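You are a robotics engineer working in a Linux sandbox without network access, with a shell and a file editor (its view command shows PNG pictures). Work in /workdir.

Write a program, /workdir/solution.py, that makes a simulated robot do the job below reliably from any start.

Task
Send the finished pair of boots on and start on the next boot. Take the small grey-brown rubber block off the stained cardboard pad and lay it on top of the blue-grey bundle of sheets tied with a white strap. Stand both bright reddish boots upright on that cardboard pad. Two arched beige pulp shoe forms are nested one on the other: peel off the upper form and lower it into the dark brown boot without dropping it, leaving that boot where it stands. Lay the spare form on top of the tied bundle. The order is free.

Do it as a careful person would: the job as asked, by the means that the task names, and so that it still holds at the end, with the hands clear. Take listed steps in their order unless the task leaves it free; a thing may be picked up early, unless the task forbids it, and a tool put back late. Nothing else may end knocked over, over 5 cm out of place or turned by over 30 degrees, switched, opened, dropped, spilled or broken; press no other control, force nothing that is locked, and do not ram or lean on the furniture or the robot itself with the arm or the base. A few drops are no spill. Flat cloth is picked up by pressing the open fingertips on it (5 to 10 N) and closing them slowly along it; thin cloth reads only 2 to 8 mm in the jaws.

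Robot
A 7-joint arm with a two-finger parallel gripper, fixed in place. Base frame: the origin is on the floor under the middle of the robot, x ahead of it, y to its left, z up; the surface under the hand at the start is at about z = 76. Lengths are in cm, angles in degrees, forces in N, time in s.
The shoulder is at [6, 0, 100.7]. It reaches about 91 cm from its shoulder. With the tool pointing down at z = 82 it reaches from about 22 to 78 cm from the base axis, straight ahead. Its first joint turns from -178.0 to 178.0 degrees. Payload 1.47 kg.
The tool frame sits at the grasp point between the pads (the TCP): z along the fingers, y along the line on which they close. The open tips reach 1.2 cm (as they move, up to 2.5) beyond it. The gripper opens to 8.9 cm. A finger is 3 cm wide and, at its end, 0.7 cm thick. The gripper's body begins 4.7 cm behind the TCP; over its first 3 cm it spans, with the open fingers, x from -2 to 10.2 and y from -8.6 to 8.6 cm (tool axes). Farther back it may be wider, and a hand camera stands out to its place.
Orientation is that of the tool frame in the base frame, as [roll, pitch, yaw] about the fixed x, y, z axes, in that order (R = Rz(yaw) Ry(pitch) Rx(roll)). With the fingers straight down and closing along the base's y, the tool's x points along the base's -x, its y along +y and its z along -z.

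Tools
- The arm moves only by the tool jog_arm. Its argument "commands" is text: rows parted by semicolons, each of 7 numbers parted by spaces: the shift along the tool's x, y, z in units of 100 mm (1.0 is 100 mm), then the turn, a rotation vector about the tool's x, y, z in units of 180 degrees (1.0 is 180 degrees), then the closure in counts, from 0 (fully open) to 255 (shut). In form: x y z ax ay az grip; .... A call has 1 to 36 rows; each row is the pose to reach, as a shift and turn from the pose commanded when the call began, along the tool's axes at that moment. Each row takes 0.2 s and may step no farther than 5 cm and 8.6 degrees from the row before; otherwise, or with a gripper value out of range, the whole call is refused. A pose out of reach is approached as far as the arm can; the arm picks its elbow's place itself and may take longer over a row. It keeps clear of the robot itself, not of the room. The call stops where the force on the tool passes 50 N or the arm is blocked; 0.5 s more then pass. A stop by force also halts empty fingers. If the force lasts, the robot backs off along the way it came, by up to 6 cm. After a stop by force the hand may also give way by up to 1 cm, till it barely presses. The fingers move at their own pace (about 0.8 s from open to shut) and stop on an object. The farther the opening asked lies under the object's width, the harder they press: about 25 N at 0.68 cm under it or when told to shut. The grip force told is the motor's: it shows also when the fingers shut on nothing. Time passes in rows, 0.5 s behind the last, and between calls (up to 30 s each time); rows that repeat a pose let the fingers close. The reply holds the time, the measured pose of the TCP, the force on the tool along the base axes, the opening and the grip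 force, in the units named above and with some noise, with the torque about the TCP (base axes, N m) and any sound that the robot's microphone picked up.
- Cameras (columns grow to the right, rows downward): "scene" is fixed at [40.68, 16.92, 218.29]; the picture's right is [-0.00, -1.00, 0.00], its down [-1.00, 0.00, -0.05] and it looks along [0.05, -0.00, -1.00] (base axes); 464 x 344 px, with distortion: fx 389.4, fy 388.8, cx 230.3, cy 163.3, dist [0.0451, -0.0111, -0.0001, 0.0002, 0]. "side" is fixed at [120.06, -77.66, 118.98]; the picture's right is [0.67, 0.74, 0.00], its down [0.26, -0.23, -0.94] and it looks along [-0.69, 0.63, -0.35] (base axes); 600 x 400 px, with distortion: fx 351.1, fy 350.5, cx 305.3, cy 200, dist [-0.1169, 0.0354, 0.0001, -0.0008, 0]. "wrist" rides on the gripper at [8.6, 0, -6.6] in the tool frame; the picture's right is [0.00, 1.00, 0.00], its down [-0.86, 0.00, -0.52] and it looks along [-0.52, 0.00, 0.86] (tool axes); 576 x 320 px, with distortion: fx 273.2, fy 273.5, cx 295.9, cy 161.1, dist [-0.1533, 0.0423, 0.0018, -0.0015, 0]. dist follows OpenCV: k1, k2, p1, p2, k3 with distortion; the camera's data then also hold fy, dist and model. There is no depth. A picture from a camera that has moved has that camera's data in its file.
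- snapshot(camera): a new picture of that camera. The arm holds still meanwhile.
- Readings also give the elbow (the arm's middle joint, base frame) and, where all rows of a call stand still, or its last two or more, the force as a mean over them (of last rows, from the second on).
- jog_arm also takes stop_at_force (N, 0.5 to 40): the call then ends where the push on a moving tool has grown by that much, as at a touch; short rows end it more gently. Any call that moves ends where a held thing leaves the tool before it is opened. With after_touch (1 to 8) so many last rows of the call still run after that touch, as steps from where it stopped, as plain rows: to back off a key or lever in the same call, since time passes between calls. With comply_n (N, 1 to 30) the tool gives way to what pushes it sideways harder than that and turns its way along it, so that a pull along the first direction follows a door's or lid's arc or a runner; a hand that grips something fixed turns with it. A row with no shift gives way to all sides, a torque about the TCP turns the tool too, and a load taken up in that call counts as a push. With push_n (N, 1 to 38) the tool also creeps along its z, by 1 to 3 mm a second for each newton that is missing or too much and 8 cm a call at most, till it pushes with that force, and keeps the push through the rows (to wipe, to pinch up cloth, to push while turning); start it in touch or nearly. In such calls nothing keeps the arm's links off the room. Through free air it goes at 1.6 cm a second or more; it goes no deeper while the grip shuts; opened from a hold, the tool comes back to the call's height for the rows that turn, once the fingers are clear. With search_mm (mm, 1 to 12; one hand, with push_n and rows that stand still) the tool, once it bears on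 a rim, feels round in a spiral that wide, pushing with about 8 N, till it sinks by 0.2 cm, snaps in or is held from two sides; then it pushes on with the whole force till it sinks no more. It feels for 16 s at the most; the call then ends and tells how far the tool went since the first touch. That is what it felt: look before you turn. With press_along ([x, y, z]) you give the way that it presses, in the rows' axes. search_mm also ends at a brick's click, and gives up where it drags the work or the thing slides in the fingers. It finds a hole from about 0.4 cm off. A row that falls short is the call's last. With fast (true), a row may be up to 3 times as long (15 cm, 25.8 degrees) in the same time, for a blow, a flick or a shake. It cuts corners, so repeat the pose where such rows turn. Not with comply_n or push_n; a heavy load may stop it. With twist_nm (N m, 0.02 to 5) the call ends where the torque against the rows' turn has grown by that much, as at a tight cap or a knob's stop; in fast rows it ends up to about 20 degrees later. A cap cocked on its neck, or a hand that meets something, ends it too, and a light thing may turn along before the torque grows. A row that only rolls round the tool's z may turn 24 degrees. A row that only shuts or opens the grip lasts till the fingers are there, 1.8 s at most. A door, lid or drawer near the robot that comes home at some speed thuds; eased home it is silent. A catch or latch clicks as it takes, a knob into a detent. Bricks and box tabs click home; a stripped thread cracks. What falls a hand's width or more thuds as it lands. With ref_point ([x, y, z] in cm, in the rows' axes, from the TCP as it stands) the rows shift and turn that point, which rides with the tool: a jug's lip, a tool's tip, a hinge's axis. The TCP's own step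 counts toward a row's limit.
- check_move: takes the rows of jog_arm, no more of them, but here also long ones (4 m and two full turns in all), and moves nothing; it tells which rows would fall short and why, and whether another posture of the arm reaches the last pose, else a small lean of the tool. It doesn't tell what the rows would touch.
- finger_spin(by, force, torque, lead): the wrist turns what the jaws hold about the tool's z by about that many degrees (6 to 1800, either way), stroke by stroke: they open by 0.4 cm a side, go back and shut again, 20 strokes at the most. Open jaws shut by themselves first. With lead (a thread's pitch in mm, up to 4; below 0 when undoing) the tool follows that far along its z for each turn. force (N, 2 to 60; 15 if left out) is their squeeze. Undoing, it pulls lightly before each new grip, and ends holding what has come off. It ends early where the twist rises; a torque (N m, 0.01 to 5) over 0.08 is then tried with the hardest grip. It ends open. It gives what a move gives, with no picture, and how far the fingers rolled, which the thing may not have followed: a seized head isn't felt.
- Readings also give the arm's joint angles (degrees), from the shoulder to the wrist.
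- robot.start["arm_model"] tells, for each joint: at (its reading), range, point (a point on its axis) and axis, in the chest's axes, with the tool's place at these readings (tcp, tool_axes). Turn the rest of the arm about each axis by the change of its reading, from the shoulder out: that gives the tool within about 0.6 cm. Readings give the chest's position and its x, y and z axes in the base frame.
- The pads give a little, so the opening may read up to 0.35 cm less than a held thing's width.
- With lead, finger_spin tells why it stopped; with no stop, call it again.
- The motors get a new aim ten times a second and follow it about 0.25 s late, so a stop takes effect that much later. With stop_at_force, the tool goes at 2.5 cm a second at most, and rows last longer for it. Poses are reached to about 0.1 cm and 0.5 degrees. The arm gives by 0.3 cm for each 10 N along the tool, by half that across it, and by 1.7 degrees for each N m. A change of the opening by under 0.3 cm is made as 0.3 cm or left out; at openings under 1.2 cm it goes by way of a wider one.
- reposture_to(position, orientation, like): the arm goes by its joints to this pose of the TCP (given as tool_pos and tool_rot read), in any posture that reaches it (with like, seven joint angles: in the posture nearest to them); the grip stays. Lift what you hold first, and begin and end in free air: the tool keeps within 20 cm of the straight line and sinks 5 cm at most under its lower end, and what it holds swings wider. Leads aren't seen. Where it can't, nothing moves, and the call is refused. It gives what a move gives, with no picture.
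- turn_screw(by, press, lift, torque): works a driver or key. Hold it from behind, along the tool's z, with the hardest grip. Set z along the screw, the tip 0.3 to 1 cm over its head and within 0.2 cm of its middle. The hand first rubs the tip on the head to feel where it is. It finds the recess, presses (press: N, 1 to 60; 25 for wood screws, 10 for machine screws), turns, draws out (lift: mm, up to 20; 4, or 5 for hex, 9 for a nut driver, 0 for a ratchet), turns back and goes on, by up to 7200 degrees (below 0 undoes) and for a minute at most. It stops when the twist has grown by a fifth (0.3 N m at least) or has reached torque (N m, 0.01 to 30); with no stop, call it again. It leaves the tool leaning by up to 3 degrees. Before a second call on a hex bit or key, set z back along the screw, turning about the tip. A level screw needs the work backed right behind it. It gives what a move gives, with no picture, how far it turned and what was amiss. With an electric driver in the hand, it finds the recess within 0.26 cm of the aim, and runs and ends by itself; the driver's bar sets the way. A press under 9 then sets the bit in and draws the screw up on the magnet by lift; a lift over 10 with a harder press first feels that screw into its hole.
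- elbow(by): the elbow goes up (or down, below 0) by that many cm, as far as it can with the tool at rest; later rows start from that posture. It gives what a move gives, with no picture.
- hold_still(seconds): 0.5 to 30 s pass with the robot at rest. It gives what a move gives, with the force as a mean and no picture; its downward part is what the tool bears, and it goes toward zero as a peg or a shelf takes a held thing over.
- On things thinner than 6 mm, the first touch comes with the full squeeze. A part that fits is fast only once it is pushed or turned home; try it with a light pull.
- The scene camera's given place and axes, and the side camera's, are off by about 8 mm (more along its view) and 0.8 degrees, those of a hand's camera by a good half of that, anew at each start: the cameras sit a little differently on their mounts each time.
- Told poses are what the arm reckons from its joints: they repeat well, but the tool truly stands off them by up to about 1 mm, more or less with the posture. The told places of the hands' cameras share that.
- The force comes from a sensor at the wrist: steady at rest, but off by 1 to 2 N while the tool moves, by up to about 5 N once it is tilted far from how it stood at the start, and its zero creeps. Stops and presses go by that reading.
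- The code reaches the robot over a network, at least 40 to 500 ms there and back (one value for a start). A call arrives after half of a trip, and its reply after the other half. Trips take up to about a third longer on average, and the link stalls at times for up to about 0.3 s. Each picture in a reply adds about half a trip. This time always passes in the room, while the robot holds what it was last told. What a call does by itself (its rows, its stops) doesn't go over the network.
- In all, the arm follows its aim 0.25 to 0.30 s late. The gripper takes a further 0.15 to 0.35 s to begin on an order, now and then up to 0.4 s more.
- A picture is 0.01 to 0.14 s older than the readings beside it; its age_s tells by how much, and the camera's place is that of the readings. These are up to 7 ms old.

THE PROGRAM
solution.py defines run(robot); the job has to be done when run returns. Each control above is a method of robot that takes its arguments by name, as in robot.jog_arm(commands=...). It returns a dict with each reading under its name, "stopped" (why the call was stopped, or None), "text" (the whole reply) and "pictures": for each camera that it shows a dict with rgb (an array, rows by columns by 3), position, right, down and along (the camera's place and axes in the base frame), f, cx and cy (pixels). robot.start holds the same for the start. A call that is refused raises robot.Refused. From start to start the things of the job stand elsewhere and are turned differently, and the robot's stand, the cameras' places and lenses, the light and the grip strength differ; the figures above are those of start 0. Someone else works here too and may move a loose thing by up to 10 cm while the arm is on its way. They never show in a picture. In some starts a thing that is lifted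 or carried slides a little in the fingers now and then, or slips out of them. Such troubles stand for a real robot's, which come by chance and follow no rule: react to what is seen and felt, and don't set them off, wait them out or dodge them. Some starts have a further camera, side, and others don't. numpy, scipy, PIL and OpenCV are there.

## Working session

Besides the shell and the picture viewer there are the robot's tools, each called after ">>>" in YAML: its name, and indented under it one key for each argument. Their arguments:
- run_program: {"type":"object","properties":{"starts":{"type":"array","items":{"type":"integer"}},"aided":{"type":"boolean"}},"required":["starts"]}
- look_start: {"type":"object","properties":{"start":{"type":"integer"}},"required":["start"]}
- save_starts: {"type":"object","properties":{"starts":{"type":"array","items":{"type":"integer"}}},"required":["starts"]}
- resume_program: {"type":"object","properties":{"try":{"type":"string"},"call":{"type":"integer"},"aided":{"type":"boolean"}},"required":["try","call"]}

Start 0 reads:
time_s: 0.0
tool_pos: [37.01, 4.22, 123.5]
tool_rot: [180.0, 0.0, 180.0]
contact_force: [0.0, 0.0, 0.0]
wrist_torque: [0.0, 0.0, 0.0]
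finger_gap: 8.87
gripper_force: 0.1
joint angles: [83.8, -37.8, -39.1, 91.4, -25.7, 117.2, -141.3]
elbow: [7.71, -15.02, 126.38]
chest position: [-0.01, -0.0, 100.71]
chest axes: [[1.0, -0.0002, 0.0], [0.0002, 1.0, 0.0], [0.0, 0.0, 1.0]]
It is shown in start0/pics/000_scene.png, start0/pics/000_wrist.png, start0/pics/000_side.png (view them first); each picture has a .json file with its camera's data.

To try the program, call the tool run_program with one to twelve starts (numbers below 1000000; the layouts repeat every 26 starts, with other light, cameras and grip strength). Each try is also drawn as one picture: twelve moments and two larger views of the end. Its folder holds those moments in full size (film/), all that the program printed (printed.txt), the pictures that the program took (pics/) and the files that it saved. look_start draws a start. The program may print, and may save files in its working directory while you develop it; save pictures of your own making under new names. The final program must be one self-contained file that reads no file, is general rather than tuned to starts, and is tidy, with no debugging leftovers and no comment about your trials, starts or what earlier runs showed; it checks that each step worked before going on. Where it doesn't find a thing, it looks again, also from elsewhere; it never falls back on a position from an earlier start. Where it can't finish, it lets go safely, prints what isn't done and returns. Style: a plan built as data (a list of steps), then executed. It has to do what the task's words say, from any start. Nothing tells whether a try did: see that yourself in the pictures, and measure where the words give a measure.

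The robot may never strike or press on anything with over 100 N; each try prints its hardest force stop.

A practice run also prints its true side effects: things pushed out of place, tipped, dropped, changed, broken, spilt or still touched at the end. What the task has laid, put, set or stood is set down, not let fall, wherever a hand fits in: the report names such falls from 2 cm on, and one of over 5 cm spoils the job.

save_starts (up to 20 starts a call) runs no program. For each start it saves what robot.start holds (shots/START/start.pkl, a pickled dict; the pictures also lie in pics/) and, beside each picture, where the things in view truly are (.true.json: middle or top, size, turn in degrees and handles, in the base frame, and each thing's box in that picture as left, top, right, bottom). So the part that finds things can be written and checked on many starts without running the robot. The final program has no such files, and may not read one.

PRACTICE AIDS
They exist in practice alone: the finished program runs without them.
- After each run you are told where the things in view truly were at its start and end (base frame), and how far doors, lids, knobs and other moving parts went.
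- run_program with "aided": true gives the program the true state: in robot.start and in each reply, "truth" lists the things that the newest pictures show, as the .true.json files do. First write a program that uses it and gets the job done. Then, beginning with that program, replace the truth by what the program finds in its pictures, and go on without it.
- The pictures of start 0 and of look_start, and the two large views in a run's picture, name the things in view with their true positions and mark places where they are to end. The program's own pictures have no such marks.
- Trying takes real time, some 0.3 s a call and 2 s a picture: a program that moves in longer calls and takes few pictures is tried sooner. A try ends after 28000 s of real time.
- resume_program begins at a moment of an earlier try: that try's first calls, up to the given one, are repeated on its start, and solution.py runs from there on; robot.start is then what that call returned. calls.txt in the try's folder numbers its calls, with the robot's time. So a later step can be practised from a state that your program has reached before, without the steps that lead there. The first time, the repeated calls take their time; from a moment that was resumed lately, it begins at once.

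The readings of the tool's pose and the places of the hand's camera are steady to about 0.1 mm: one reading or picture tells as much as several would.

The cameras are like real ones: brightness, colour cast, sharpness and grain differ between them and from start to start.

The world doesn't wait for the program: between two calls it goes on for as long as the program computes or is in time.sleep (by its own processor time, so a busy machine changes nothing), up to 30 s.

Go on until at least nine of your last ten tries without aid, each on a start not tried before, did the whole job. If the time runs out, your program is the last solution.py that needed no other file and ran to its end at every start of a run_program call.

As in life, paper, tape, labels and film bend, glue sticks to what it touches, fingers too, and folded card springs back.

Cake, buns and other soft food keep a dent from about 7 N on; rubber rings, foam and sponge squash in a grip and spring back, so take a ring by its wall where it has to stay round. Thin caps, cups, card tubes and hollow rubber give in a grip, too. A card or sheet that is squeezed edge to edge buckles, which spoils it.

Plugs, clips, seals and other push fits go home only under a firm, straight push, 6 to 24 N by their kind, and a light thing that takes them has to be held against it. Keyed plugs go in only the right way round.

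```bash
cd /workdir; ls -laR . | head -50; cat start0/pics/*.json; nproc; free -g; python3 -c "import cv2, numpy, scipy; print(cv2.__version__, numpy.__version__, scipy.__version__)"; pip list 2>/dev/null
```

```text
.:
total 16
drwxr-xr-x  4 agent agent 4096 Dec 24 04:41 .
drwxr-xr-x 22 root  root  4096 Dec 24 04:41 ..
drwxr-xr-x  2 agent agent 4096 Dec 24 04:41 pics
drwxr-xr-x  3 agent agent 4096 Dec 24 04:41 start0

./pics:
total 8
drwxr-xr-x 2 agent agent 4096 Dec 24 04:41 .
drwxr-xr-x 4 agent agent 4096 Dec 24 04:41 ..

./start0:
total 12
drwxr-xr-x 3 agent agent 4096 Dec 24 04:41 .
drwxr-xr-x 4 agent agent 4096 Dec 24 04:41 ..
drwxr-xr-x 2 agent agent 4096 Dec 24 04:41 pics

./start0/pics:
total 744
drwxr-xr-x 2 agent agent   4096 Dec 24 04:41 .
drwxr-xr-x 3 agent agent   4096 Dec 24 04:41 ..
-rw-r--r-- 1 agent agent    273 Jan  1  1970 000_scene.json
-rw-r--r-- 1 agent agent 217320 Jan  1  1970 000_scene.png
-rw-r--r-- 1 agent agent    273 Jan  1  1970 000_side.json
-rw-r--r-- 1 agent agent 303318 Jan  1  1970 000_side.png
-rw-r--r-- 1 agent agent    272 Jan  1  1970 000_wrist.json
-rw-r--r-- 1 agent agent 212627 Jan  1  1970 000_wrist.png
{"position": [40.68, 16.92, 218.29], "right": [-0.0035, -1.0, 0.0], "down": [-0.9988, 0.0035, -0.0478], "along": [0.0478, -0.0002, -0.9989], "f": 389.4, "cx": 230.3, "cy": 163.3, "fy": 388.8, "dist": [0.0451, -0.0111, -0.0001, 0.0002, 0], "model": "radial", "age_s": 0.042}{"position": [120.06, -77.66, 118.98], "right": [0.6731, 0.7396, 0.0], "down": [0.2583, -0.235, -0.937], "along": [-0.693, 0.6307, -0.3492], "f": 351.1, "cx": 305.3, "cy": 200.0, "fy": 350.5, "dist": [-0.1169, 0.0354, 0.0001, -0.0008, 0], "model": "radial", "age_s": 0.037}{"position": [28.31, 4.14, 130.12], "right": [-0.0003, 1.0, 0.0008], "down": [0.8563, -0.0002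, 0.5166], "along": [0.5166, 0.0008, -0.8563], "f": 273.2, "cx": 295.9, "cy": 161.1, "fy": 273.5, "dist": [-0.1533, 0.0423, 0.0018, -0.0015, 0], "model": "radial", "age_s": 0.032}2
               total        used        free      shared  buff/cache   available
Mem:               3           0           3           0           0           3
Swap:              0           0           0
4.12.0 2.3.5 1.16.1
```

View /workdir/start0/pics/000_scene.png

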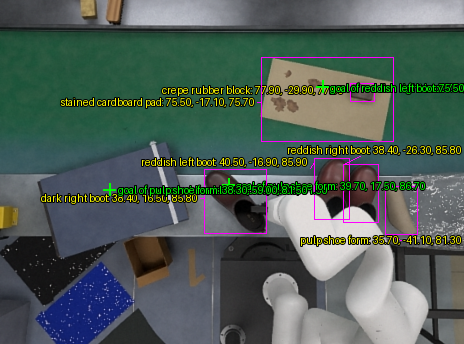

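View /workdir/start0/pics/000_wrist.png

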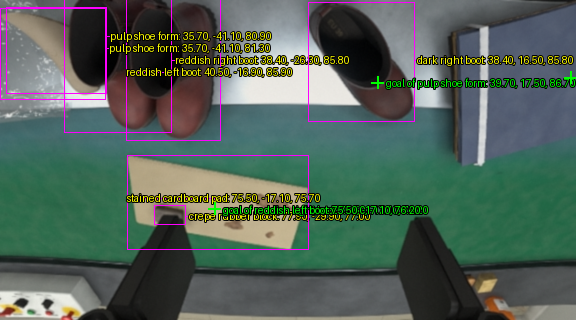

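View /workdir/start0/pics/000_side.png

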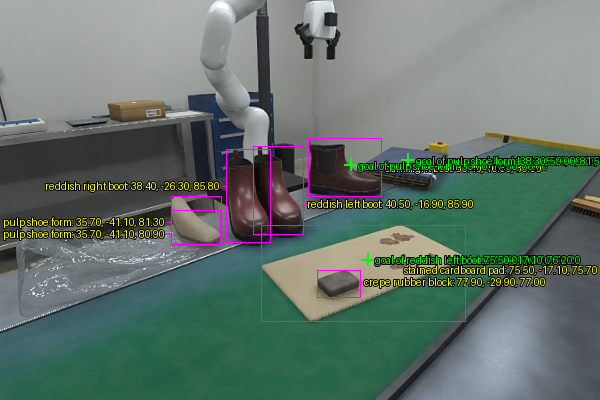

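>>> save_starts:
  starts: [0,1,2,3,4,5,6,7,8,9,10,11,12,13,14,15,16,17,18,19]

```text
shots/0: start.pkl, pics/000_scene.true.json, pics/000_wrist.true.json, pics/000_side.true.json
shots/1: start.pkl, pics/000_scene.true.json, pics/000_wrist.true.json, pics/000_side.true.json
shots/2: start.pkl, pics/000_scene.true.json, pics/000_wrist.true.json, pics/000_side.true.json
shots/3: start.pkl, pics/000_scene.true.json, pics/000_wrist.true.json, pics/000_side.true.json
shots/4: start.pkl, pics/000_scene.true.json, pics/000_wrist.true.json, pics/000_side.true.json
shots/5: start.pkl, pics/000_scene.true.json, pics/000_wrist.true.json, pics/000_side.true.json
shots/6: start.pkl, pics/000_scene.true.json, pics/000_wrist.true.json, pics/000_side.true.json
shots/7: start.pkl, pics/000_scene.true.json, pics/000_wrist.true.json, pics/000_side.true.json
shots/8: start.pkl, pics/000_scene.true.json, pics/000_wrist.true.json, pics/000_side.true.json
shots/9: start.pkl, pics/000_scene.true.json, pics/000_wrist.true.json, pics/000_side.true.json
shots/10: start.pkl, pics/000_scene.true.json, pics/000_wrist.true.json, pics/000_side.true.json
shots/11: start.pkl, pics/000_scene.true.json, pics/000_wrist.true.json, pics/000_side.true.json
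shots/12: start.pkl, pics/000_scene.true.json, pics/000_wrist.true.json, pics/000_side.true.json
shots/13: start.pkl, pics/000_scene.true.json, pics/000_wrist.true.json, pics/000_side.true.json
shots/14: start.pkl, pics/000_scene.true.json, pics/000_wrist.true.json, pics/000_side.true.json
shots/15: start.pkl, pics/000_scene.true.json, pics/000_wrist.true.json, pics/000_side.true.json
shots/16: start.pkl, pics/000_scene.true.json, pics/000_wrist.true.json, pics/000_side.true.json
shots/17: start.pkl, pics/000_scene.true.json, pics/000_wrist.true.json, pics/000_side.true.json
shots/18: start.pkl, pics/000_scene.true.json, pics/000_wrist.true.json, pics/000_side.true.json
shots/19: start.pkl, pics/000_scene.true.json, pics/000_wrist.true.json, pics/000_side.true.json
```

>>> save_starts:
  starts: [20,21,22,23,24,25]

```text
shots/20: start.pkl, pics/000_scene.true.json, pics/000_wrist.true.json, pics/000_side.true.json
shots/21: start.pkl, pics/000_scene.true.json, pics/000_wrist.true.json, pics/000_side.true.json
shots/22: start.pkl, pics/000_scene.true.json, pics/000_wrist.true.json, pics/000_side.true.json
shots/23: start.pkl, pics/000_scene.true.json, pics/000_wrist.true.json, pics/000_side.true.json
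shots/24: start.pkl, pics/000_scene.true.json, pics/000_wrist.true.json, pics/000_side.true.json
shots/25: start.pkl, pics/000_scene.true.json, pics/000_wrist.true.json, pics/000_side.true.json
```

```bash
cd /workdir; ls shots/0 shots/0/pics; cat shots/0/pics/000_scene.true.json; echo; cat shots/0/pics/000_wrist.true.json; echo; python3 -c "
import pickle
s=pickle.load(open('shots/0/start.pkl','rb'))
for k,v in s.items():
    if k=='pictures':
        for c,p in v.items(): print(c,{a:(b if a!='rgb' else b.shape) for a,b in p.items()})
    else: print(k,':',v)
"
```

```text
shots/0:
pics
start.pkl

shots/0/pics:
000_scene.json
000_scene.png
000_scene.true.json
000_side.json
000_side.png
000_side.true.json
000_wrist.json
000_wrist.png
000_wrist.true.json
{"time_s": 0.0, "things": [{"name": "crepe rubber block", "centre": [77.9, -29.9, 77.0], "size": [7.8, 5.2, 2.2], "yaw": 78.0, "tilt": 0, "foot_top_z": [75.9, 78.1], "box": [350, 83, 374, 101]}, {"name": "tied sheet bundle", "top": [38.3, 59.0, 81.5], "size": [40.0, 28.0], "yaw": 107.0}, {"name": "reddish right boot", "centre": [38.4, -26.3, 85.8], "size": [26.9, 10.3, 19.7], "yaw": -23.0, "tilt": 0, "foot_top_z": [76.0, 95.7], "box": [343, 164, 378, 222]}, {"name": "stained cardboard pad", "centre": [75.5, -17.1, 75.7], "size": [45.0, 22.5, 0.4], "yaw": 78.0, "tilt": 0, "foot_top_z": [75.5, 75.9], "box": [261, 57, 393, 141]}, {"name": "reddish left boot", "centre": [40.5, -16.9, 85.9], "size": [26.9, 10.3, 19.7], "yaw": -16.0, "tilt": 0, "foot_top_z": [76.0, 95.7], "box": [314, 158, 349, 219]}, {"name": "pulp shoe form", "centre": [35.7, -41.1, 81.3], "size": [15.5, 6.9, 10.0], "yaw": 10.0, "tilt": 3, "foot_top_z": [75.8, 86.7], "box": [385, 186, 417, 234]}, {"name": "dark right boot", "centre": [38.4, 16.5, 85.8], "size":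 [26.9, 10.3, 19.7], "yaw": 43.0, "tilt": 0, "foot_top_z": [76.0, 95.7], "box": [204, 169, 266, 233]}, {"name": "pulp shoe form", "centre": [35.7, -41.1, 80.9], "size": [15.5, 6.9, 10.0], "yaw": 10.0, "tilt": 3, "foot_top_z": [75.4, 86.3]}]}
{"time_s": 0.0, "things": [{"name": "crepe rubber block", "centre": [77.9, -29.9, 77.0], "size": [7.8, 5.2, 2.2], "yaw": 78.0, "tilt": 0, "foot_top_z": [75.9, 78.1], "box": [154, 205, 185, 224]}, {"name": "tied sheet bundle", "top": [38.3, 59.0, 81.5], "size": [40.0, 28.0], "yaw": 107.0}, {"name": "reddish right boot", "centre": [38.4, -26.3, 85.8], "size": [26.9, 10.3, 19.7], "yaw": -23.0, "tilt": 0, "foot_top_z": [76.0, 95.7], "box": [64, -11, 171, 132]}, {"name": "stained cardboard pad", "centre": [75.5, -17.1, 75.7], "size": [45.0, 22.5, 0.4], "yaw": 78.0, "tilt": 0, "foot_top_z": [75.5, 75.9], "box": [127, 155, 308, 249]}, {"name": "reddish left boot", "centre": [40.5, -16.9, 85.9], "size": [26.9, 10.3, 19.7], "yaw": -16.0, "tilt": 0, "foot_top_z": [76.0, 95.7], "box": [126, -3, 220, 140]}, {"name": "pulp shoe form", "centre": [35.7, -41.1, 81.3], "size": [15.5, 6.9, 10.0], "yaw": 10.0, "tilt": 3, "foot_top_z": [75.8, 86.7], "box": [0, 8, 105, 99]}, {"name": "dark right boot", "centre": [38.4, 16.5, 85.8], "size": [26.9, 10.3, 19.7], "yaw": 43.0, "tilt": 0, "foot_top_z": [76.0, 95.7], "box": [308, 2, 414, 121]}, {"name": "pulp shoe form", "centre": [35.7, -41.1, 80.9], "size": [15.5, 6.9, 10.0], "yaw": 10.0, "tilt": 3, "foot_top_z": [75.4, 86.3], "box": [6, 7, 106, 93]}]}
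stopped : None
text : time_s: 0.0
tool_pos: [37.01, 4.22, 123.5]
tool_rot: [180.0, 0.0, 180.0]
contact_force: [0.0, 0.0, 0.0]
wrist_torque: [0.0, 0.0, 0.0]
finger_gap: 8.87
gripper_force: 0.1
joint angles: [83.8, -37.8, -39.1, 91.4, -25.7, 117.2, -141.3]
elbow: [7.71, -15.02, 126.38]
chest position: [-0.01, -0.0, 100.71]
chest axes: [[1.0, -0.0002, 0.0], [0.0002, 1.0, 0.0], [0.0, 0.0, 1.0]]
time_s : 0.0
tool_pos : [37.01, 4.22, 123.5]
tool_rot : [180.0, 0.0, 180.0]
contact_force : [0.0, 0.0, 0.0]
wrist_torque : [0.0, 0.0, 0.0]
finger_gap : 8.87
gripper_force : 0.1
joint angles : [83.8, -37.8, -39.1, 91.4, -25.7, 117.2, -141.3]
elbow : [7.71, -15.02, 126.38]
chest position : [-0.01, -0.0, 100.71]
chest axes : [[1.0, -0.0002, 0.0], [0.0002, 1.0, 0.0], [0.0, 0.0, 1.0]]
scene {'position': array([ 40.68,  16.92, 218.29]), 'right': array([-0.0035, -1.    ,  0.    ]), 'down': array([-0.9988,  0.0035, -0.0478]), 'along': array([ 4.780e-02, -2.000e-04, -9.989e-01]), 'f': 389.4, 'cx': 230.3, 'cy': 163.3, 'fy': 388.8, 'dist': array([ 0.0451, -0.0111, -0.0001,  0.0002,  0.    ]), 'model': 'radial', 'age_s': 0.042, 'rgb': (344, 464, 3)}
wrist {'position': array([ 28.31,   4.14, 130.12]), 'right': array([-3.e-04,  1.e+00,  8.e-04]), 'down': array([ 8.563e-01, -2.000e-04,  5.166e-01]), 'along': array([ 5.166e-01,  8.000e-04, -8.563e-01]), 'f': 273.2, 'cx': 295.9, 'cy': 161.1, 'fy': 273.5, 'dist': array([-0.1533,  0.0423,  0.0018, -0.0015,  0.    ]), 'model': 'radial', 'age_s': 0.032, 'rgb': (320, 576, 3)}
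side {'position': array([120.06, -77.66, 118.98]), 'right': array([0.6731, 0.7396, 0.    ]), 'down': array([ 0.2583, -0.235 , -0.937 ]), 'along': array([-0.693 ,  0.6307, -0.3492]), 'f': 351.1, 'cx': 305.3, 'cy': 200.0, 'fy': 350.5, 'dist': array([-1.169e-01,  3.540e-02,  1.000e-04, -8.000e-04,  0.000e+00]), 'model': 'radial', 'age_s': 0.037, 'rgb': (400, 600, 3)}
arm_model : {'at': [83.79, -37.76, -39.08, 91.38, -25.68, 117.16, -141.26], 'range': [[-175.0, 175.0], [-116.0, 118.0], [-175.0, 175.0], [-3.0, 181.0], [-175.0, 175.0], [-95.0, 178.0], [-175.0, 175.0]], 'point': [[6.0, 0.0, 0.0], [6.0, 0.0, 0.0], [4.06, -17.84, 23.16], [7.7, -14.99, 25.66], [31.1, -0.55, 47.5], [31.1, -0.55, 47.5], [37.02, 4.2, 37.8]], 'axis': [[0.0, 0.0, 1.0], [-0.9941, 0.1082, 0.0], [-0.0662, -0.6087, 0.7906], [-0.7178, 0.5794, 0.386], [0.6945, 0.5564, 0.4562], [-0.6254, 0.7803, 0.0004], [-0.0005, 0.0001, -1.0]], 'slides': [False, False, False, False, False, False, False], 'tcp': [37.02, 4.21, 22.82], 'tool_axes': [[-1.0, 0.0005, 0.0005], [0.0005, 1.0, 0.0001], [-0.0005, 0.0001, -1.0]]}
```

```bash
cd /workdir; mkdir -p dev; cat > dev/tab.py <<'E'
import pickle,json,glob
for i in range(26):
    s=pickle.load(open(f'shots/{i}/start.pkl','rb'))
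    T={}
    for f in glob.glob(f'shots/{i}/pics/*.true.json'):
        for t in json.load(open(f))['things']:
            k=t['name']+str((t.get('centre') or t.get('top')))
            T[k]=t
    print('==',i,s['tool_pos'],s['tool_rot'],s['joint angles'],s['chest position'],list(s['pictures']), s['pictures']['scene']['position'], s['pictures']['scene']['f'],s['pictures']['wrist']['f'])
    for k in sorted(T):
        t=T[k];print('   ',t['name'][:18].ljust(18),t.get('centre') or t.get('top'),t['size'],t['yaw'],t.get('tilt'),t.get('foot_top_z'))
E
python3 dev/tab.py
python3 - <<'E'
from PIL import Image
for cam,(w,h),n in (('scene',(464,344),4),('wrist',(576,320),3)):
  for part in (0,1):
    ids=list(range(part*12,part*12+12))
    im=Image.new('RGB',(w*n,h*((12+n-1)//n)))
    for j,i in enumerate(ids):
        im.paste(Image.open(f'/workdir/shots/{i}/pics/000_{cam}.png'),((j%n)*w,(j//n)*h))
    im.save(f'/workdir/dev/m_{cam}{part}.png')
E
```

```text
== 0 [37.01, 4.22, 123.5] [180.0, 0.0, 180.0] [83.8, -37.8, -39.1, 91.4, -25.7, 117.2, -141.3] [-0.01, -0.0, 100.71] ['scene', 'wrist', 'side'] [ 40.68  16.92 218.29] 389.4 273.2
    crepe rubber block [77.9, -29.9, 77.0] [7.8, 5.2, 2.2] 78.0 0 [75.9, 78.1]
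    dark right boot    [38.4, 16.5, 85.8] [26.9, 10.3, 19.7] 43.0 0 [76.0, 95.7]
    pulp shoe form     [35.7, -41.1, 80.9] [15.5, 6.9, 10.0] 10.0 3 [75.4, 86.3]
    pulp shoe form     [35.7, -41.1, 81.3] [15.5, 6.9, 10.0] 10.0 3 [75.8, 86.7]
    reddish left boot  [40.5, -16.9, 85.9] [26.9, 10.3, 19.7] -16.0 0 [76.0, 95.7]
    reddish right boot [38.4, -26.3, 85.8] [26.9, 10.3, 19.7] -23.0 0 [76.0, 95.7]
    stained cardboard  [75.5, -17.1, 75.7] [45.0, 22.5, 0.4] 78.0 0 [75.5, 75.9]
    tied sheet bundle  [38.3, 59.0, 81.5] [40.0, 28.0] 107.0 None None
== 1 [37.71, -26.86, 119.23] [180.0, -0.1, -179.9] [-32.2, -7.2, -7.1, 87.3, -0.9, 99.9, 140.4] [-0.01, -0.0, 100.69] ['scene', 'wrist', 'side'] [  9.03 -14.15 200.49] 350.3 273.2
    crepe rubber block [43.1, -66.8, 77.0] [7.8, 5.2, 2.2] 41.0 0 [75.9, 78.1]
    dark right boot    [36.6, -17.6, 85.8] [26.9, 10.3, 19.7] -70.0 0 [76.0, 95.7]
    pulp shoe form     [3.3, -47.2, 80.9] [15.5, 6.9, 10.0] -35.0 3 [75.4, 86.3]
    pulp shoe form     [3.3, -47.2, 81.3] [15.5, 6.9, 10.0] -35.0 3 [75.8, 86.7]
    reddish left boot  [23.8, -33.5, 85.9] [26.9, 10.3, 19.7] -61.0 0 [76.0, 95.7]
    reddish right boot [15.6, -38.7, 85.8] [26.9, 10.3, 19.7] -68.0 0 [76.0, 95.7]
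    stained cardboard  [48.9, -55.2, 75.7] [45.0, 22.5, 0.4] 41.0 0 [75.5, 75.9]
    tied sheet bundle  [71.2, 17.6, 81.5] [40.0, 28.0] -140.0 None None
== 2 [36.36, -8.76, 127.69] [180.0, 0.0, 180.0] [-39.7, -17.5, 16.0, 80.2, 5.3, 116.5, 157.9] [0.0, 0.0, 100.71] ['scene', 'wrist', 'side'] [ 37.09  -4.36 221.57] 312.0 273.2
    crepe rubber block [42.6, -67.9, 77.0] [7.8, 5.2, 2.2] 42.0 0 [75.9, 78.1]
    dark right boot    [48.1, -5.7, 85.8] [26.9, 10.3, 19.7] 137.0 0 [76.0, 95.7]
    pulp shoe form     [10.3, -40.1, 80.9] [15.5, 6.9, 10.0] -35.0 3 [75.4, 86.3]
    pulp shoe form     [10.4, -40.2, 81.3] [15.5, 6.9, 10.0] -35.0 3 [75.8, 86.7]
    reddish left boot  [30.8, -26.4, 85.9] [26.9, 10.3, 19.7] -61.0 0 [76.0, 95.7]
    reddish right boot [22.6, -31.6, 85.8] [26.9, 10.3, 19.7] -68.0 0 [76.0, 95.7]
    stained cardboard  [48.1, -56.1, 75.7] [45.0, 22.5, 0.4] 42.0 0 [75.5, 75.9]
    tied sheet bundle  [71.9, 25.0, 81.5] [40.0, 28.0] 3.0 None None
== 3 [33.7, -19.9, 126.32] [-180.0, 0.0, 179.9] [-33.5, -13.9, -1.6, 80.7, -0.4, 113.1, 144.8] [-0.01, -0.02, 100.7] ['scene', 'wrist', 'side'] [ 12.47  38.7  202.88] 401.4 273.2
    crepe rubber block [70.0, 7.0, 77.0] [7.8, 5.2, 2.2] -90.0 0 [75.9, 78.1]
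    dark right boot    [47.9, 16.1, 85.8] [26.9, 10.3, 19.7] 10.0 0 [76.0, 95.7]
    pulp shoe form     [45.7, -26.1, 80.9] [15.5, 6.9, 10.0] 10.0 3 [75.4, 86.3]
    pulp shoe form     [45.7, -26.1, 81.3] [15.5, 6.9, 10.0] 10.0 3 [75.8, 86.7]
    reddish left boot  [50.5, -1.9, 85.9] [26.9, 10.3, 19.7] -16.0 0 [76.0, 95.7]
    reddish right boot [48.4, -11.3, 85.8] [26.9, 10.3, 19.7] -23.0 0 [76.0, 95.7]
    stained cardboard  [75.0, -5.0, 75.7] [45.0, 22.5, 0.4] -90.0 0 [75.5, 75.9]
    tied sheet bundle  [46.3, 60.5, 81.5] [40.0, 28.0] 86.0 None None
== 4 [40.24, -6.75, 126.38] [179.9, -0.1, 179.9] [-115.7, -41.4, 47.7, 75.1, 38.8, 128.7, 130.4] [-0.01, 0.0, 100.7] ['scene', 'wrist', 'side'] [ 21.12 -10.19 205.32] 395.3 273.2
    crepe rubber block [75.1, -19.7, 77.0] [7.8, 5.2, 2.2] 95.0 0 [75.9, 78.1]
    dark right boot    [37.9, 11.1, 85.8] [26.9, 10.3, 19.7] 10.0 0 [76.0, 95.7]
    pulp shoe form     [35.7, -31.1, 80.9] [15.5, 6.9, 10.0] 10.0 3 [75.4, 86.3]
    pulp shoe form     [35.7, -31.1, 81.3] [15.5, 6.9, 10.0] 10.0 3 [75.8, 86.7]
    reddish left boot  [40.5, -6.9, 85.9] [26.9, 10.3, 19.7] -15.0 0 [76.0, 95.7]
    reddish right boot [38.4, -16.3, 85.8] [26.9, 10.3, 19.7] -23.0 0 [76.0, 95.7]
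    stained cardboard  [69.1, -8.1, 75.7] [45.0, 22.5, 0.4] 95.0 0 [75.5, 75.9]
    tied sheet bundle  [37.3, 55.1, 81.5] [40.0, 28.0] 73.0 None None
== 5 [38.87, 4.59, 123.82] [180.0, 0.0, -180.0] [77.1, -30.4, -40.7, 88.5, -21.1, 114.0, -148.3] [-0.0, -0.0, 100.69] ['scene', 'wrist', 'side'] [ 10.91 -25.17 211.37] 332.1 273.2
    crepe rubber block [76.1, -47.7, 77.0] [7.8, 5.2, 2.2] 67.0 0 [75.9, 78.1]
    dark right boot    [32.9, -13.9, 85.8] [26.9, 10.3, 19.7] 10.0 0 [76.0, 95.7]
    pulp shoe form     [30.7, -56.1, 81.3] [15.5, 6.9, 10.0] 10.0 3 [75.8, 86.7]
    reddish left boot  [35.5, -31.9, 85.9] [26.9, 10.3, 19.7] -16.0 0 [76.0, 95.7]
    reddish right boot [33.4, -41.3, 85.8] [26.9, 10.3, 19.7] -23.0 0 [76.0, 95.7]
    stained cardboard  [76.2, -34.7, 75.7] [45.0, 22.5, 0.4] 67.0 0 [75.5, 75.9]
    tied sheet bundle  [32.3, 29.1, 81.5] [40.0, 28.0] -129.0 None None
== 6 [4.27, 31.8, 126.42] [-179.9, 0.1, -180.0] [92.7, -17.8, 0.3, 84.0, 0.0, 113.8, -87.0] [-0.01, 0.01, 100.71] ['scene', 'wrist', 'side'] [ 46.73   6.93 202.22] 377.0 273.2
    crepe rubber block [77.3, 49.9, 77.0] [7.8, 5.2, 2.2] 143.0 0 [75.9, 78.1]
    dark right boot    [26.4, 35.5, 85.8] [26.9, 10.3, 19.7] -132.0 0 [76.0, 95.7]
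    pulp shoe form     [57.8, -0.2, 81.3] [15.5, 6.9, 10.0] 55.0 3 [75.8, 86.7]
    pulp shoe form     [57.8, -0.3, 80.9] [15.5, 6.9, 10.0] 55.0 3 [75.4, 86.3]
    reddish left boot  [44.1, 20.2, 85.9] [26.9, 10.3, 19.7] 29.0 0 [76.0, 95.7]
    reddish right boot [49.3, 12.0, 85.8] [26.9, 10.3, 19.7] 22.0 0 [76.0, 95.7]
    stained cardboard  [64.8, 53.2, 75.7] [45.0, 22.5, 0.4] 143.0 0 [75.5, 75.9]
    tied sheet bundle  [2.0, 57.3, 81.5] [40.0, 28.0] -38.0 None None
== 7 [34.24, -31.19, 117.55] [-179.9, 0.1, -179.9] [-18.9, -8.5, -25.5, 90.7, -3.7, 96.9, 135.3] [-0.0, -0.0, 100.7] ['scene', 'wrist', 'side'] [ 14.83 -44.07 211.38] 378.0 273.2
    crepe rubber block [49.7, -63.6, 77.0] [7.8, 5.2, 2.2] -157.0 0 [75.9, 78.1]
    dark right boot    [34.9, -27.4, 85.8] [26.9, 10.3, 19.7] -49.0 0 [76.0, 95.7]
    pulp shoe form     [3.3, -54.3, 80.9] [15.5, 6.9, 10.0] -35.0 3 [75.4, 86.3]
    pulp shoe form     [3.3, -54.3, 81.3] [15.5, 6.9, 10.0] -35.0 3 [75.8, 86.7]
    reddish left boot  [23.8, -40.6, 85.9] [26.9, 10.3, 19.7] -61.0 0 [76.0, 95.7]
    reddish right boot [15.6, -45.8, 85.8] [26.9, 10.3, 19.7] -68.0 0 [76.0, 95.7]
    stained cardboard  [40.7, -72.9, 75.7] [45.0, 22.5, 0.4] -157.0 0 [75.5, 75.9]
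    tied sheet bundle  [64.0, 4.9, 81.5] [40.0, 28.0] -2.0 None None
== 8 [4.2, -31.74, 126.14] [-180.0, 0.0, -179.9] [-92.9, -18.3, -0.2, 85.0, -0.1, 113.3, 86.7] [0.01, -0.0, 100.71] ['scene', 'wrist', 'side'] [ 40.45 -16.49 213.61] 324.4 273.2
    crepe rubber block [56.5, -59.3, 77.0] [7.8, 5.2, 2.2] 51.0 0 [75.9, 78.1]
    dark right boot    [34.6, -18.9, 85.8] [26.9, 10.3, 19.7] -35.0 0 [76.0, 95.7]
    pulp shoe form     [3.3, -47.2, 80.9] [15.5, 6.9, 10.0] -35.0 3 [75.4, 86.3]
    pulp shoe form     [3.3, -47.2, 81.3] [15.5, 6.9, 10.0] -35.0 3 [75.8, 86.7]
    reddish left boot  [23.8, -33.5, 85.9] [26.9, 10.3, 19.7] -61.0 0 [76.0, 95.7]
    reddish right boot [15.6, -38.7, 85.8] [26.9, 10.3, 19.7] -68.0 0 [76.0, 95.7]
    stained cardboard  [60.2, -46.9, 75.7] [45.0, 22.5, 0.4] 51.0 0 [75.5, 75.9]
    tied sheet bundle  [66.9, 13.4, 81.5] [40.0, 28.0] -116.0 None None
== 9 [7.62, -31.12, 125.92] [-180.0, 0.0, -180.0] [-87.0, -19.6, 0.0, 86.6, -0.1, 113.1, 93.0] [-0.01, 0.01, 100.72] ['scene', 'wrist', 'side'] [  8.33 -40.21 206.62] 371.1 273.2
    crepe rubber block [57.4, -56.4, 77.0] [7.8, 5.2, 2.2] -121.0 0 [75.9, 78.1]
    dark right boot    [31.1, -29.5, 85.8] [26.9, 10.3, 19.7] -35.0 0 [76.0, 95.7]
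    pulp shoe form     [-0.2, -57.8, 81.3] [15.5, 6.9, 10.0] -35.0 3 [75.8, 86.7]
    pulp shoe form     [-0.3, -57.8, 80.9] [15.5, 6.9, 10.0] -35.0 3 [75.4, 86.3]
    reddish left boot  [20.2, -44.1, 85.9] [26.9, 10.3, 19.7] -61.0 0 [76.0, 95.7]
    reddish right boot [12.0, -49.3, 85.8] [26.9, 10.3, 19.7] -68.0 0 [76.0, 95.7]
    stained cardboard  [55.4, -69.2, 75.7] [45.0, 22.5, 0.4] -121.0 0 [75.5, 75.9]
    tied sheet bundle  [56.6, 1.8, 81.5] [40.0, 28.0] -125.0 None None
== 10 [31.9, -2.8, 120.32] [-179.8, 0.1, 180.0] [84.0, -57.8, -31.8, 103.8, -33.1, 124.9, -134.6] [0.01, -0.01, 100.7] ['scene', 'wrist', 'side'] [ 22.22 -12.82 217.7 ] 349.5 273.2
    crepe rubber block [44.2, -75.4, 77.0] [7.8, 5.2, 2.2] 66.0 0 [75.9, 78.1]
    dark right boot    [46.4, -3.8, 85.8] [26.9, 10.3, 19.7] 138.0 0 [76.0, 95.7]
    pulp shoe form     [10.3, -40.1, 80.9] [15.5, 6.9, 10.0] -35.0 3 [75.4, 86.3]
    pulp shoe form     [10.4, -40.2, 81.3] [15.5, 6.9, 10.0] -35.0 3 [75.8, 86.7]
    reddish left boot  [30.8, -26.4, 85.9] [26.9, 10.3, 19.7] -61.0 0 [76.0, 95.7]
    reddish right boot [22.7, -31.6, 85.8] [26.9, 10.3, 19.7] -68.0 0 [76.0, 95.7]
    stained cardboard  [44.6, -62.4, 75.7] [45.0, 22.5, 0.4] 66.0 0 [75.5, 75.9]
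    tied sheet bundle  [76.7, 21.6, 81.5] [40.0, 28.0] 106.0 None None
== 11 [29.96, -25.66, 117.12] [180.0, 0.0, -179.9] [-33.4, -21.3, -9.9, 103.9, -3.7, 97.1, 136.9] [-0.01, -0.02, 100.68] ['scene', 'wrist', 'side'] [ 37.03  -5.36 210.85] 344.8 273.2
    crepe rubber block [84.7, -28.0, 77.0] [7.8, 5.2, 2.2] 95.0 0 [75.9, 78.1]
    dark right boot    [37.4, 7.7, 85.8] [26.9, 10.3, 19.7] -92.0 0 [76.0, 95.7]
    pulp shoe form     [35.7, -41.1, 80.9] [15.5, 6.9, 10.0] 10.0 3 [75.4, 86.3]
    pulp shoe form     [35.8, -41.0, 81.3] [15.5, 6.9, 10.0] 10.0 3 [75.8, 86.7]
    reddish left boot  [40.5, -16.9, 85.9] [26.9, 10.3, 19.7] -16.0 0 [76.0, 95.7]
    reddish right boot [38.4, -26.3, 85.8] [26.9, 10.3, 19.7] -23.0 0 [76.0, 95.7]
    stained cardboard  [78.7, -16.5, 75.7] [45.0, 22.5, 0.4] 95.0 0 [75.5, 75.9]
    tied sheet bundle  [36.3, 51.5, 81.5] [40.0, 28.0] -46.0 None None
== 12 [35.88, 7.02, 123.28] [-180.0, 0.0, -179.9] [87.4, -38.4, -37.6, 92.9, -25.2, 116.8, -135.7] [0.0, -0.01, 100.71] ['scene', 'wrist', 'side'] [  7.27  37.83 200.78] 316.7 273.2
    crepe rubber block [48.1, 59.2, 77.0] [7.8, 5.2, 2.2] -47.0 0 [75.9, 78.1]
    dark right boot    [26.0, 34.6, 85.8] [26.9, 10.3, 19.7] 55.0 0 [76.0, 95.7]
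    pulp shoe form     [54.3, 3.3, 80.9] [15.5, 6.9, 10.0] 55.0 3 [75.4, 86.3]
    pulp shoe form     [54.3, 3.3, 81.3] [15.5, 6.9, 10.0] 55.0 3 [75.8, 86.7]
    reddish left boot  [40.6, 23.8, 85.9] [26.9, 10.3, 19.7] 29.0 0 [76.0, 95.7]
    reddish right boot [45.7, 15.6, 85.8] [26.9, 10.3, 19.7] 22.0 0 [76.0, 95.7]
    stained cardboard  [59.9, 53.8, 75.7] [45.0, 22.5, 0.4] -47.0 0 [75.5, 75.9]
    tied sheet bundle  [0.7, 57.0, 81.5] [40.0, 28.0] -47.0 None None
== 13 [38.49, -25.67, 120.16] [-180.0, 0.0, 180.0] [-37.6, -6.7, -0.6, 85.2, -0.1, 101.5, 141.8] [-0.01, 0.0, 100.7] ['scene', 'wrist', 'side'] [ 25.37  32.01 207.79] 256.0 273.2
    crepe rubber block [92.3, -14.3, 77.0] [7.8, 5.2, 2.2] 97.0 0 [75.9, 78.1]
    dark right boot    [42.9, 16.1, 85.8] [26.9, 10.3, 19.7] 10.0 0 [76.0, 95.7]
    pulp shoe form     [40.7, -26.1, 80.9] [15.5, 6.9, 10.0] 10.0 3 [75.4, 86.3]
    pulp shoe form     [40.7, -26.1, 81.3] [15.5, 6.9, 10.0] 10.0 3 [75.8, 86.7]
    reddish left boot  [45.6, -1.7, 85.9] [26.9, 10.3, 19.7] -18.0 0 [76.0, 95.7]
    reddish right boot [43.3, -11.4, 85.8] [26.9, 10.3, 19.7] -23.0 0 [76.0, 95.7]
    stained cardboard  [85.8, -3.0, 75.7] [45.0, 22.5, 0.4] 97.0 0 [75.5, 75.9]
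    tied sheet bundle  [39.5, 56.9, 81.5] [40.0, 28.0] 65.0 None None
== 14 [5.45, -41.58, 119.32] [-180.0, 0.0, -180.0] [-90.2, -7.1, -0.6, 87.1, -0.1, 100.0, 89.3] [-0.0, -0.0, 100.68] ['scene', 'wrist', 'side'] [ 18.36   7.58 206.19] 425.3 273.2
    crepe rubber block [38.7, -76.2, 77.0] [7.8, 5.2, 2.2] 28.0 0 [75.9, 78.1]
    dark right boot    [42.1, -12.5, 85.8] [26.9, 10.3, 19.7] 142.0 0 [76.0, 95.7]
    pulp shoe form     [10.3, -40.1, 80.9] [15.5, 6.9, 10.0] -35.0 3 [75.4, 86.3]
    pulp shoe form     [10.4, -40.2, 81.3] [15.5, 6.9, 10.0] -35.0 3 [75.8, 86.7]
    reddish left boot  [30.8, -26.4, 85.9] [26.9, 10.3, 19.7] -61.0 0 [76.0, 95.7]
    reddish right boot [22.7, -31.6, 85.8] [26.9, 10.3, 19.7] -68.0 0 [76.0, 95.7]
    stained cardboard  [47.0, -66.2, 75.7] [45.0, 22.5, 0.4] 28.0 0 [75.5, 75.9]
    tied sheet bundle  [63.0, 12.9, 81.5] [40.0, 28.0] -134.0 None None
== 15 [28.33, -14.95, 127.4] [-180.0, 0.0, 179.9] [-39.0, -25.0, 2.9, 87.5, 1.4, 117.4, 144.4] [0.0, 0.01, 100.69] ['scene', 'wrist', 'side'] [ 47.66  -1.1  217.94] 328.9 273.2
    crepe rubber block [83.3, -24.3, 77.0] [7.8, 5.2, 2.2] 78.0 0 [75.9, 78.1]
    dark right boot    [45.1, 8.2, 85.8] [26.9, 10.3, 19.7] 55.0 0 [76.0, 95.7]
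    pulp shoe form     [40.7, -41.1, 80.9] [15.5, 6.9, 10.0] 10.0 3 [75.4, 86.3]
    pulp shoe form     [40.7, -41.1, 81.3] [15.5, 6.9, 10.0] 10.0 3 [75.8, 86.7]
    reddish left boot  [45.5, -16.9, 85.9] [26.9, 10.3, 19.7] -16.0 0 [76.0, 95.7]
    reddish right boot [43.4, -26.3, 85.8] [26.9, 10.3, 19.7] -23.0 0 [76.0, 95.7]
    stained cardboard  [81.0, -11.5, 75.7] [45.0, 22.5, 0.4] 78.0 0 [75.5, 75.9]
    tied sheet bundle  [41.9, 50.9, 81.5] [40.0, 28.0] -35.0 None None
== 16 [31.56, 5.66, 126.74] [-180.0, -0.1, 180.0] [72.6, -35.2, -28.1, 89.1, -18.5, 121.5, -140.8] [0.0, 0.01, 100.69] ['scene', 'wrist', 'side'] [ 34.29  -9.77 216.87] 381.0 273.2
    crepe rubber block [85.2, 7.5, 77.0] [7.8, 5.2, 2.2] -113.0 0 [75.9, 78.1]
    dark right boot    [43.0, 6.1, 85.8] [26.9, 10.3, 19.7] 10.0 0 [76.0, 95.7]
    pulp shoe form     [40.7, -36.1, 80.9] [15.5, 6.9, 10.0] 10.0 3 [75.4, 86.3]
    pulp shoe form     [40.7, -36.1, 81.3] [15.5, 6.9, 10.0] 10.0 3 [75.8, 86.7]
    reddish left boot  [45.5, -11.9, 85.9] [26.9, 10.3, 19.7] -16.0 0 [76.0, 95.7]
    reddish right boot [43.4, -21.3, 85.8] [26.9, 10.3, 19.7] -23.0 0 [76.0, 95.7]
    stained cardboard  [85.2, -5.5, 75.7] [45.0, 22.5, 0.4] -113.0 0 [75.5, 75.9]
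    tied sheet bundle  [38.1, 58.6, 81.5] [40.0, 28.0] -56.0 None None
== 17 [28.85, 27.28, 126.99] [-180.0, 0.0, 180.0] [48.9, -10.2, 0.9, 75.8, 0.2, 114.4, -130.1] [0.0, 0.01, 100.69] ['scene', 'wrist', 'side'] [ 35.54  11.3  221.74] 351.0 273.2
    crepe rubber block [70.6, -1.1, 77.0] [7.8, 5.2, 2.2] -102.0 0 [75.9, 78.1]
    dark right boot    [38.6, 13.9, 85.8] [26.9, 10.3, 19.7] -157.0 0 [76.0, 95.7]
    pulp shoe form     [35.7, -31.1, 80.9] [15.5, 6.9, 10.0] 10.0 3 [75.4, 86.3]
    pulp shoe form     [35.8, -31.0, 81.3] [15.5, 6.9, 10.0] 10.0 3 [75.8, 86.7]
    reddish left boot  [40.6, -6.7, 85.9] [26.9, 10.3, 19.7] -18.0 0 [76.0, 95.7]
    reddish right boot [38.4, -16.3, 85.8] [26.9, 10.3, 19.7] -23.0 0 [76.0, 95.7]
    stained cardboard  [73.1, -13.9, 75.7] [45.0, 22.5, 0.4] -102.0 0 [75.5, 75.9]
    tied sheet bundle  [32.3, 59.7, 81.5] [40.0, 28.0] 64.0 None None
== 18 [38.06, 26.34, 121.31] [-180.0, 0.1, -180.0] [39.5, -5.5, 0.0, 81.8, 0.0, 103.6, -140.6] [-0.0, -0.01, 100.7] ['scene', 'wrist', 'side'] [ 14.5    5.68 209.03] 375.2 273.2
    crepe rubber block [76.4, -7.7, 77.0] [7.8, 5.2, 2.2] -79.0 0 [75.9, 78.1]
    dark right boot    [42.9, 1.1, 85.8] [26.9, 10.3, 19.7] 10.0 0 [76.0, 95.7]
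    pulp shoe form     [40.7, -41.1, 80.9] [15.5, 6.9, 10.0] 10.0 3 [75.4, 86.3]
    pulp shoe form     [40.7, -41.1, 81.3] [15.5, 6.9, 10.0] 10.0 3 [75.8, 86.7]
    reddish left boot  [45.5, -16.9, 85.9] [26.9, 10.3, 19.7] -16.0 0 [76.0, 95.7]
    reddish right boot [43.4, -26.3, 85.8] [26.9, 10.3, 19.7] -23.0 0 [76.0, 95.7]
    stained cardboard  [83.6, -18.5, 75.7] [45.0, 22.5, 0.4] -79.0 0 [75.5, 75.9]
    tied sheet bundle  [39.4, 50.0, 81.5] [40.0, 28.0] 118.0 None None
== 19 [35.59, -29.59, 119.88] [-179.9, 0.1, -180.0] [-19.0, -6.8, -23.2, 85.1, -2.7, 101.0, 137.4] [0.01, -0.01, 100.71] ['scene', 'wrist', 'side'] [ 43.3   25.66 215.27] 300.0 273.2
    crepe rubber block [81.4, -8.8, 77.0] [7.8, 5.2, 2.2] -119.0 0 [75.9, 78.1]
    dark right boot    [38.9, -4.9, 85.8] [26.9, 10.3, 19.7] 16.0 0 [76.0, 95.7]
    pulp shoe form     [35.7, -46.1, 80.9] [15.5, 6.9, 10.0] 10.0 3 [75.4, 86.3]
    pulp shoe form     [35.7, -46.1, 81.3] [15.5, 6.9, 10.0] 10.0 3 [75.8, 86.7]
    reddish left boot  [40.5, -21.9, 85.9] [26.9, 10.3, 19.7] -16.0 0 [76.0, 95.7]
    reddish right boot [38.4, -31.3, 85.8] [26.9, 10.3, 19.7] -23.0 0 [76.0, 95.7]
    stained cardboard  [80.1, -21.7, 75.7] [45.0, 22.5, 0.4] -119.0 0 [75.5, 75.9]
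    tied sheet bundle  [34.3, 41.2, 81.5] [40.0, 28.0] 131.0 None None
== 20 [26.97, 37.62, 121.87] [179.7, 0.0, 180.0] [60.6, -1.9, 0.1, 76.8, 0.2, 104.8, -119.2] [-0.0, -0.03, 100.71] ['scene', 'wrist', 'side'] [ 38.56  15.25 207.53] 395.1 273.2
    crepe rubber block [80.1, 35.7, 77.0] [7.8, 5.2, 2.2] 126.0 0 [75.9, 78.1]
    dark right boot    [26.0, 34.6, 85.8] [26.9, 10.3, 19.7] 55.0 0 [76.0, 95.7]
    pulp shoe form     [54.3, 3.3, 80.9] [15.5, 6.9, 10.0] 55.0 3 [75.4, 86.3]
    pulp shoe form     [54.3, 3.3, 81.3] [15.5, 6.9, 10.0] 55.0 3 [75.8, 86.7]
    reddish left boot  [40.6, 23.8, 85.9] [26.9, 10.3, 19.7] 29.0 0 [76.0, 95.7]
    reddish right boot [45.7, 15.6, 85.8] [26.9, 10.3, 19.7] 22.0 0 [76.0, 95.7]
    stained cardboard  [69.1, 42.5, 75.7] [45.0, 22.5, 0.4] 126.0 0 [75.5, 75.9]
    tied sheet bundle  [-0.3, 59.1, 81.5] [40.0, 28.0] -51.0 None None
== 21 [16.48, -34.01, 117.62] [179.9, 0.0, -180.0] [-69.1, -19.6, -2.8, 101.9, -0.9, 97.8, 108.2] [0.01, -0.0, 100.71] ['scene', 'wrist', 'side'] [ 36.66 -24.73 225.91] 313.7 273.2
    crepe rubber block [48.2, -67.4, 77.0] [7.8, 5.2, 2.2] -169.0 0 [75.9, 78.1]
    dark right boot    [34.6, -18.9, 85.8] [26.9, 10.3, 19.7] -35.0 0 [76.0, 95.7]
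    pulp shoe form     [3.3, -47.2, 80.9] [15.5, 6.9, 10.0] -35.0 3 [75.4, 86.3]
    pulp shoe form     [3.3, -47.2, 81.3] [15.5, 6.9, 10.0] -35.0 3 [75.8, 86.7]
    reddish left boot  [23.8, -33.5, 85.9] [26.9, 10.3, 19.7] -61.0 0 [76.0, 95.7]
    reddish right boot [15.6, -38.7, 85.8] [26.9, 10.3, 19.7] -68.0 0 [76.0, 95.7]
    stained cardboard  [37.2, -74.5, 75.7] [45.0, 22.5, 0.4] -169.0 0 [75.5, 75.9]
    tied sheet bundle  [74.7, 23.5, 81.5] [40.0, 28.0] 49.0 None None
== 22 [31.79, 4.03, 123.11] [-179.8, 0.0, 179.9] [72.1, -41.7, -28.5, 99.0, -21.1, 117.5, -140.0] [0.0, -0.02, 100.69] ['scene', 'wrist', 'side'] [ 31.33 -21.76 204.25] 345.2 273.2
    crepe rubber block [70.0, -3.0, 77.0] [7.8, 5.2, 2.2] -90.0 0 [75.9, 78.1]
    dark right boot    [47.9, 6.1, 85.8] [26.9, 10.3, 19.7] 10.0 0 [76.0, 95.7]
    pulp shoe form     [45.7, -36.1, 80.9] [15.5, 6.9, 10.0] 10.0 3 [75.4, 86.3]
    pulp shoe form     [45.7, -36.1, 81.3] [15.5, 6.9, 10.0] 10.0 3 [75.8, 86.7]
    reddish left boot  [50.5, -11.9, 85.9] [26.9, 10.3, 19.7] -16.0 0 [76.0, 95.7]
    reddish right boot [48.4, -21.3, 85.8] [26.9, 10.3, 19.7] -23.0 0 [76.0, 95.7]
    stained cardboard  [75.0, -15.0, 75.7] [45.0, 22.5, 0.4] -90.0 0 [75.5, 75.9]
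    tied sheet bundle  [43.4, 55.9, 81.5] [40.0, 28.0] 31.0 None None
== 23 [32.08, -27.34, 120.37] [-180.0, 0.0, -180.0] [-28.9, -14.1, -13.8, 91.7, -3.4, 102.0, 137.0] [0.0, -0.01, 100.71] ['scene', 'wrist', 'side'] [ 44.82  24.98 210.67] 261.7 273.2
    crepe rubber block [53.0, -68.3, 77.0] [7.8, 5.2, 2.2] 68.0 0 [75.9, 78.1]
    dark right boot    [41.7, -11.9, 85.8] [26.9, 10.3, 19.7] -35.0 0 [76.0, 95.7]
    pulp shoe form     [10.3, -40.1, 80.9] [15.5, 6.9, 10.0] -35.0 3 [75.4, 86.3]
    pulp shoe form     [10.4, -40.2, 81.3] [15.5, 6.9, 10.0] -35.0 3 [75.8, 86.7]
    reddish left boot  [30.8, -26.4, 85.9] [26.9, 10.3, 19.7] -61.0 0 [76.0, 95.7]
    reddish right boot [22.6, -31.6, 85.8] [26.9, 10.3, 19.7] -68.0 0 [76.0, 95.7]
    stained cardboard  [52.9, -55.3, 75.7] [45.0, 22.5, 0.4] 68.0 0 [75.5, 75.9]
    tied sheet bundle  [77.6, 21.3, 81.5] [40.0, 28.0] 76.0 None None
== 24 [21.54, -32.02, 118.53] [-180.0, 0.0, -180.0] [-64.0, -19.0, 0.0, 99.9, -0.1, 99.2, 115.9] [-0.01, -0.0, 100.7] ['scene', 'wrist', 'side'] [ 25.98 -44.34 210.92] 354.9 273.2
    crepe rubber block [55.6, -59.5, 77.0] [7.8, 5.2, 2.2] -127.0 0 [75.9, 78.1]
    dark right boot    [41.7, -26.0, 85.8] [26.9, 10.3, 19.7] -35.0 0 [76.0, 95.7]
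    pulp shoe form     [10.3, -54.3, 80.9] [15.5, 6.9, 10.0] -35.0 3 [75.4, 86.3]
    pulp shoe form     [10.4, -54.3, 81.3] [15.5, 6.9, 10.0] -35.0 3 [75.8, 86.7]
    reddish left boot  [30.9, -40.6, 85.9] [26.9, 10.3, 19.7] -61.0 0 [76.0, 95.7]
    reddish right boot [22.7, -45.8, 85.8] [26.9, 10.3, 19.7] -68.0 0 [76.0, 95.7]
    stained cardboard  [52.3, -72.1, 75.7] [45.0, 22.5, 0.4] -127.0 0 [75.5, 75.9]
    tied sheet bundle  [68.6, 8.9, 81.5] [40.0, 28.0] 26.0 None None
== 25 [32.03, -0.45, 127.18] [-180.0, 0.0, 180.0] [-84.2, -43.0, 32.1, 86.5, 27.5, 128.4, 138.4] [-0.01, -0.01, 100.71] ['scene', 'wrist', 'side'] [ 99.98  18.71 217.81] 390.1 273.2
    crepe rubber block [80.5, -11.2, 77.0] [7.8, 5.2, 2.2] -100.0 0 [75.9, 78.1]
    dark right boot    [34.5, 7.4, 85.8] [26.9, 10.3, 19.7] -61.0 0 [76.0, 95.7]
    pulp shoe form     [35.7, -41.1, 80.9] [15.5, 6.9, 10.0] 10.0 3 [75.4, 86.3]
    pulp shoe form     [35.7, -41.1, 81.3] [15.5, 6.9, 10.0] 10.0 3 [75.8, 86.7]
    reddish left boot  [40.5, -16.9, 85.9] [26.9, 10.3, 19.7] -16.0 0 [76.0, 95.7]
    reddish right boot [38.4, -26.3, 85.8] [26.9, 10.3, 19.7] -23.0 0 [76.0, 95.7]
    stained cardboard  [83.3, -23.9, 75.7] [45.0, 22.5, 0.4] -100.0 0 [75.5, 75.9]
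    tied sheet bundle  [36.6, 54.0, 81.5] [40.0, 28.0] 119.0 None None
```

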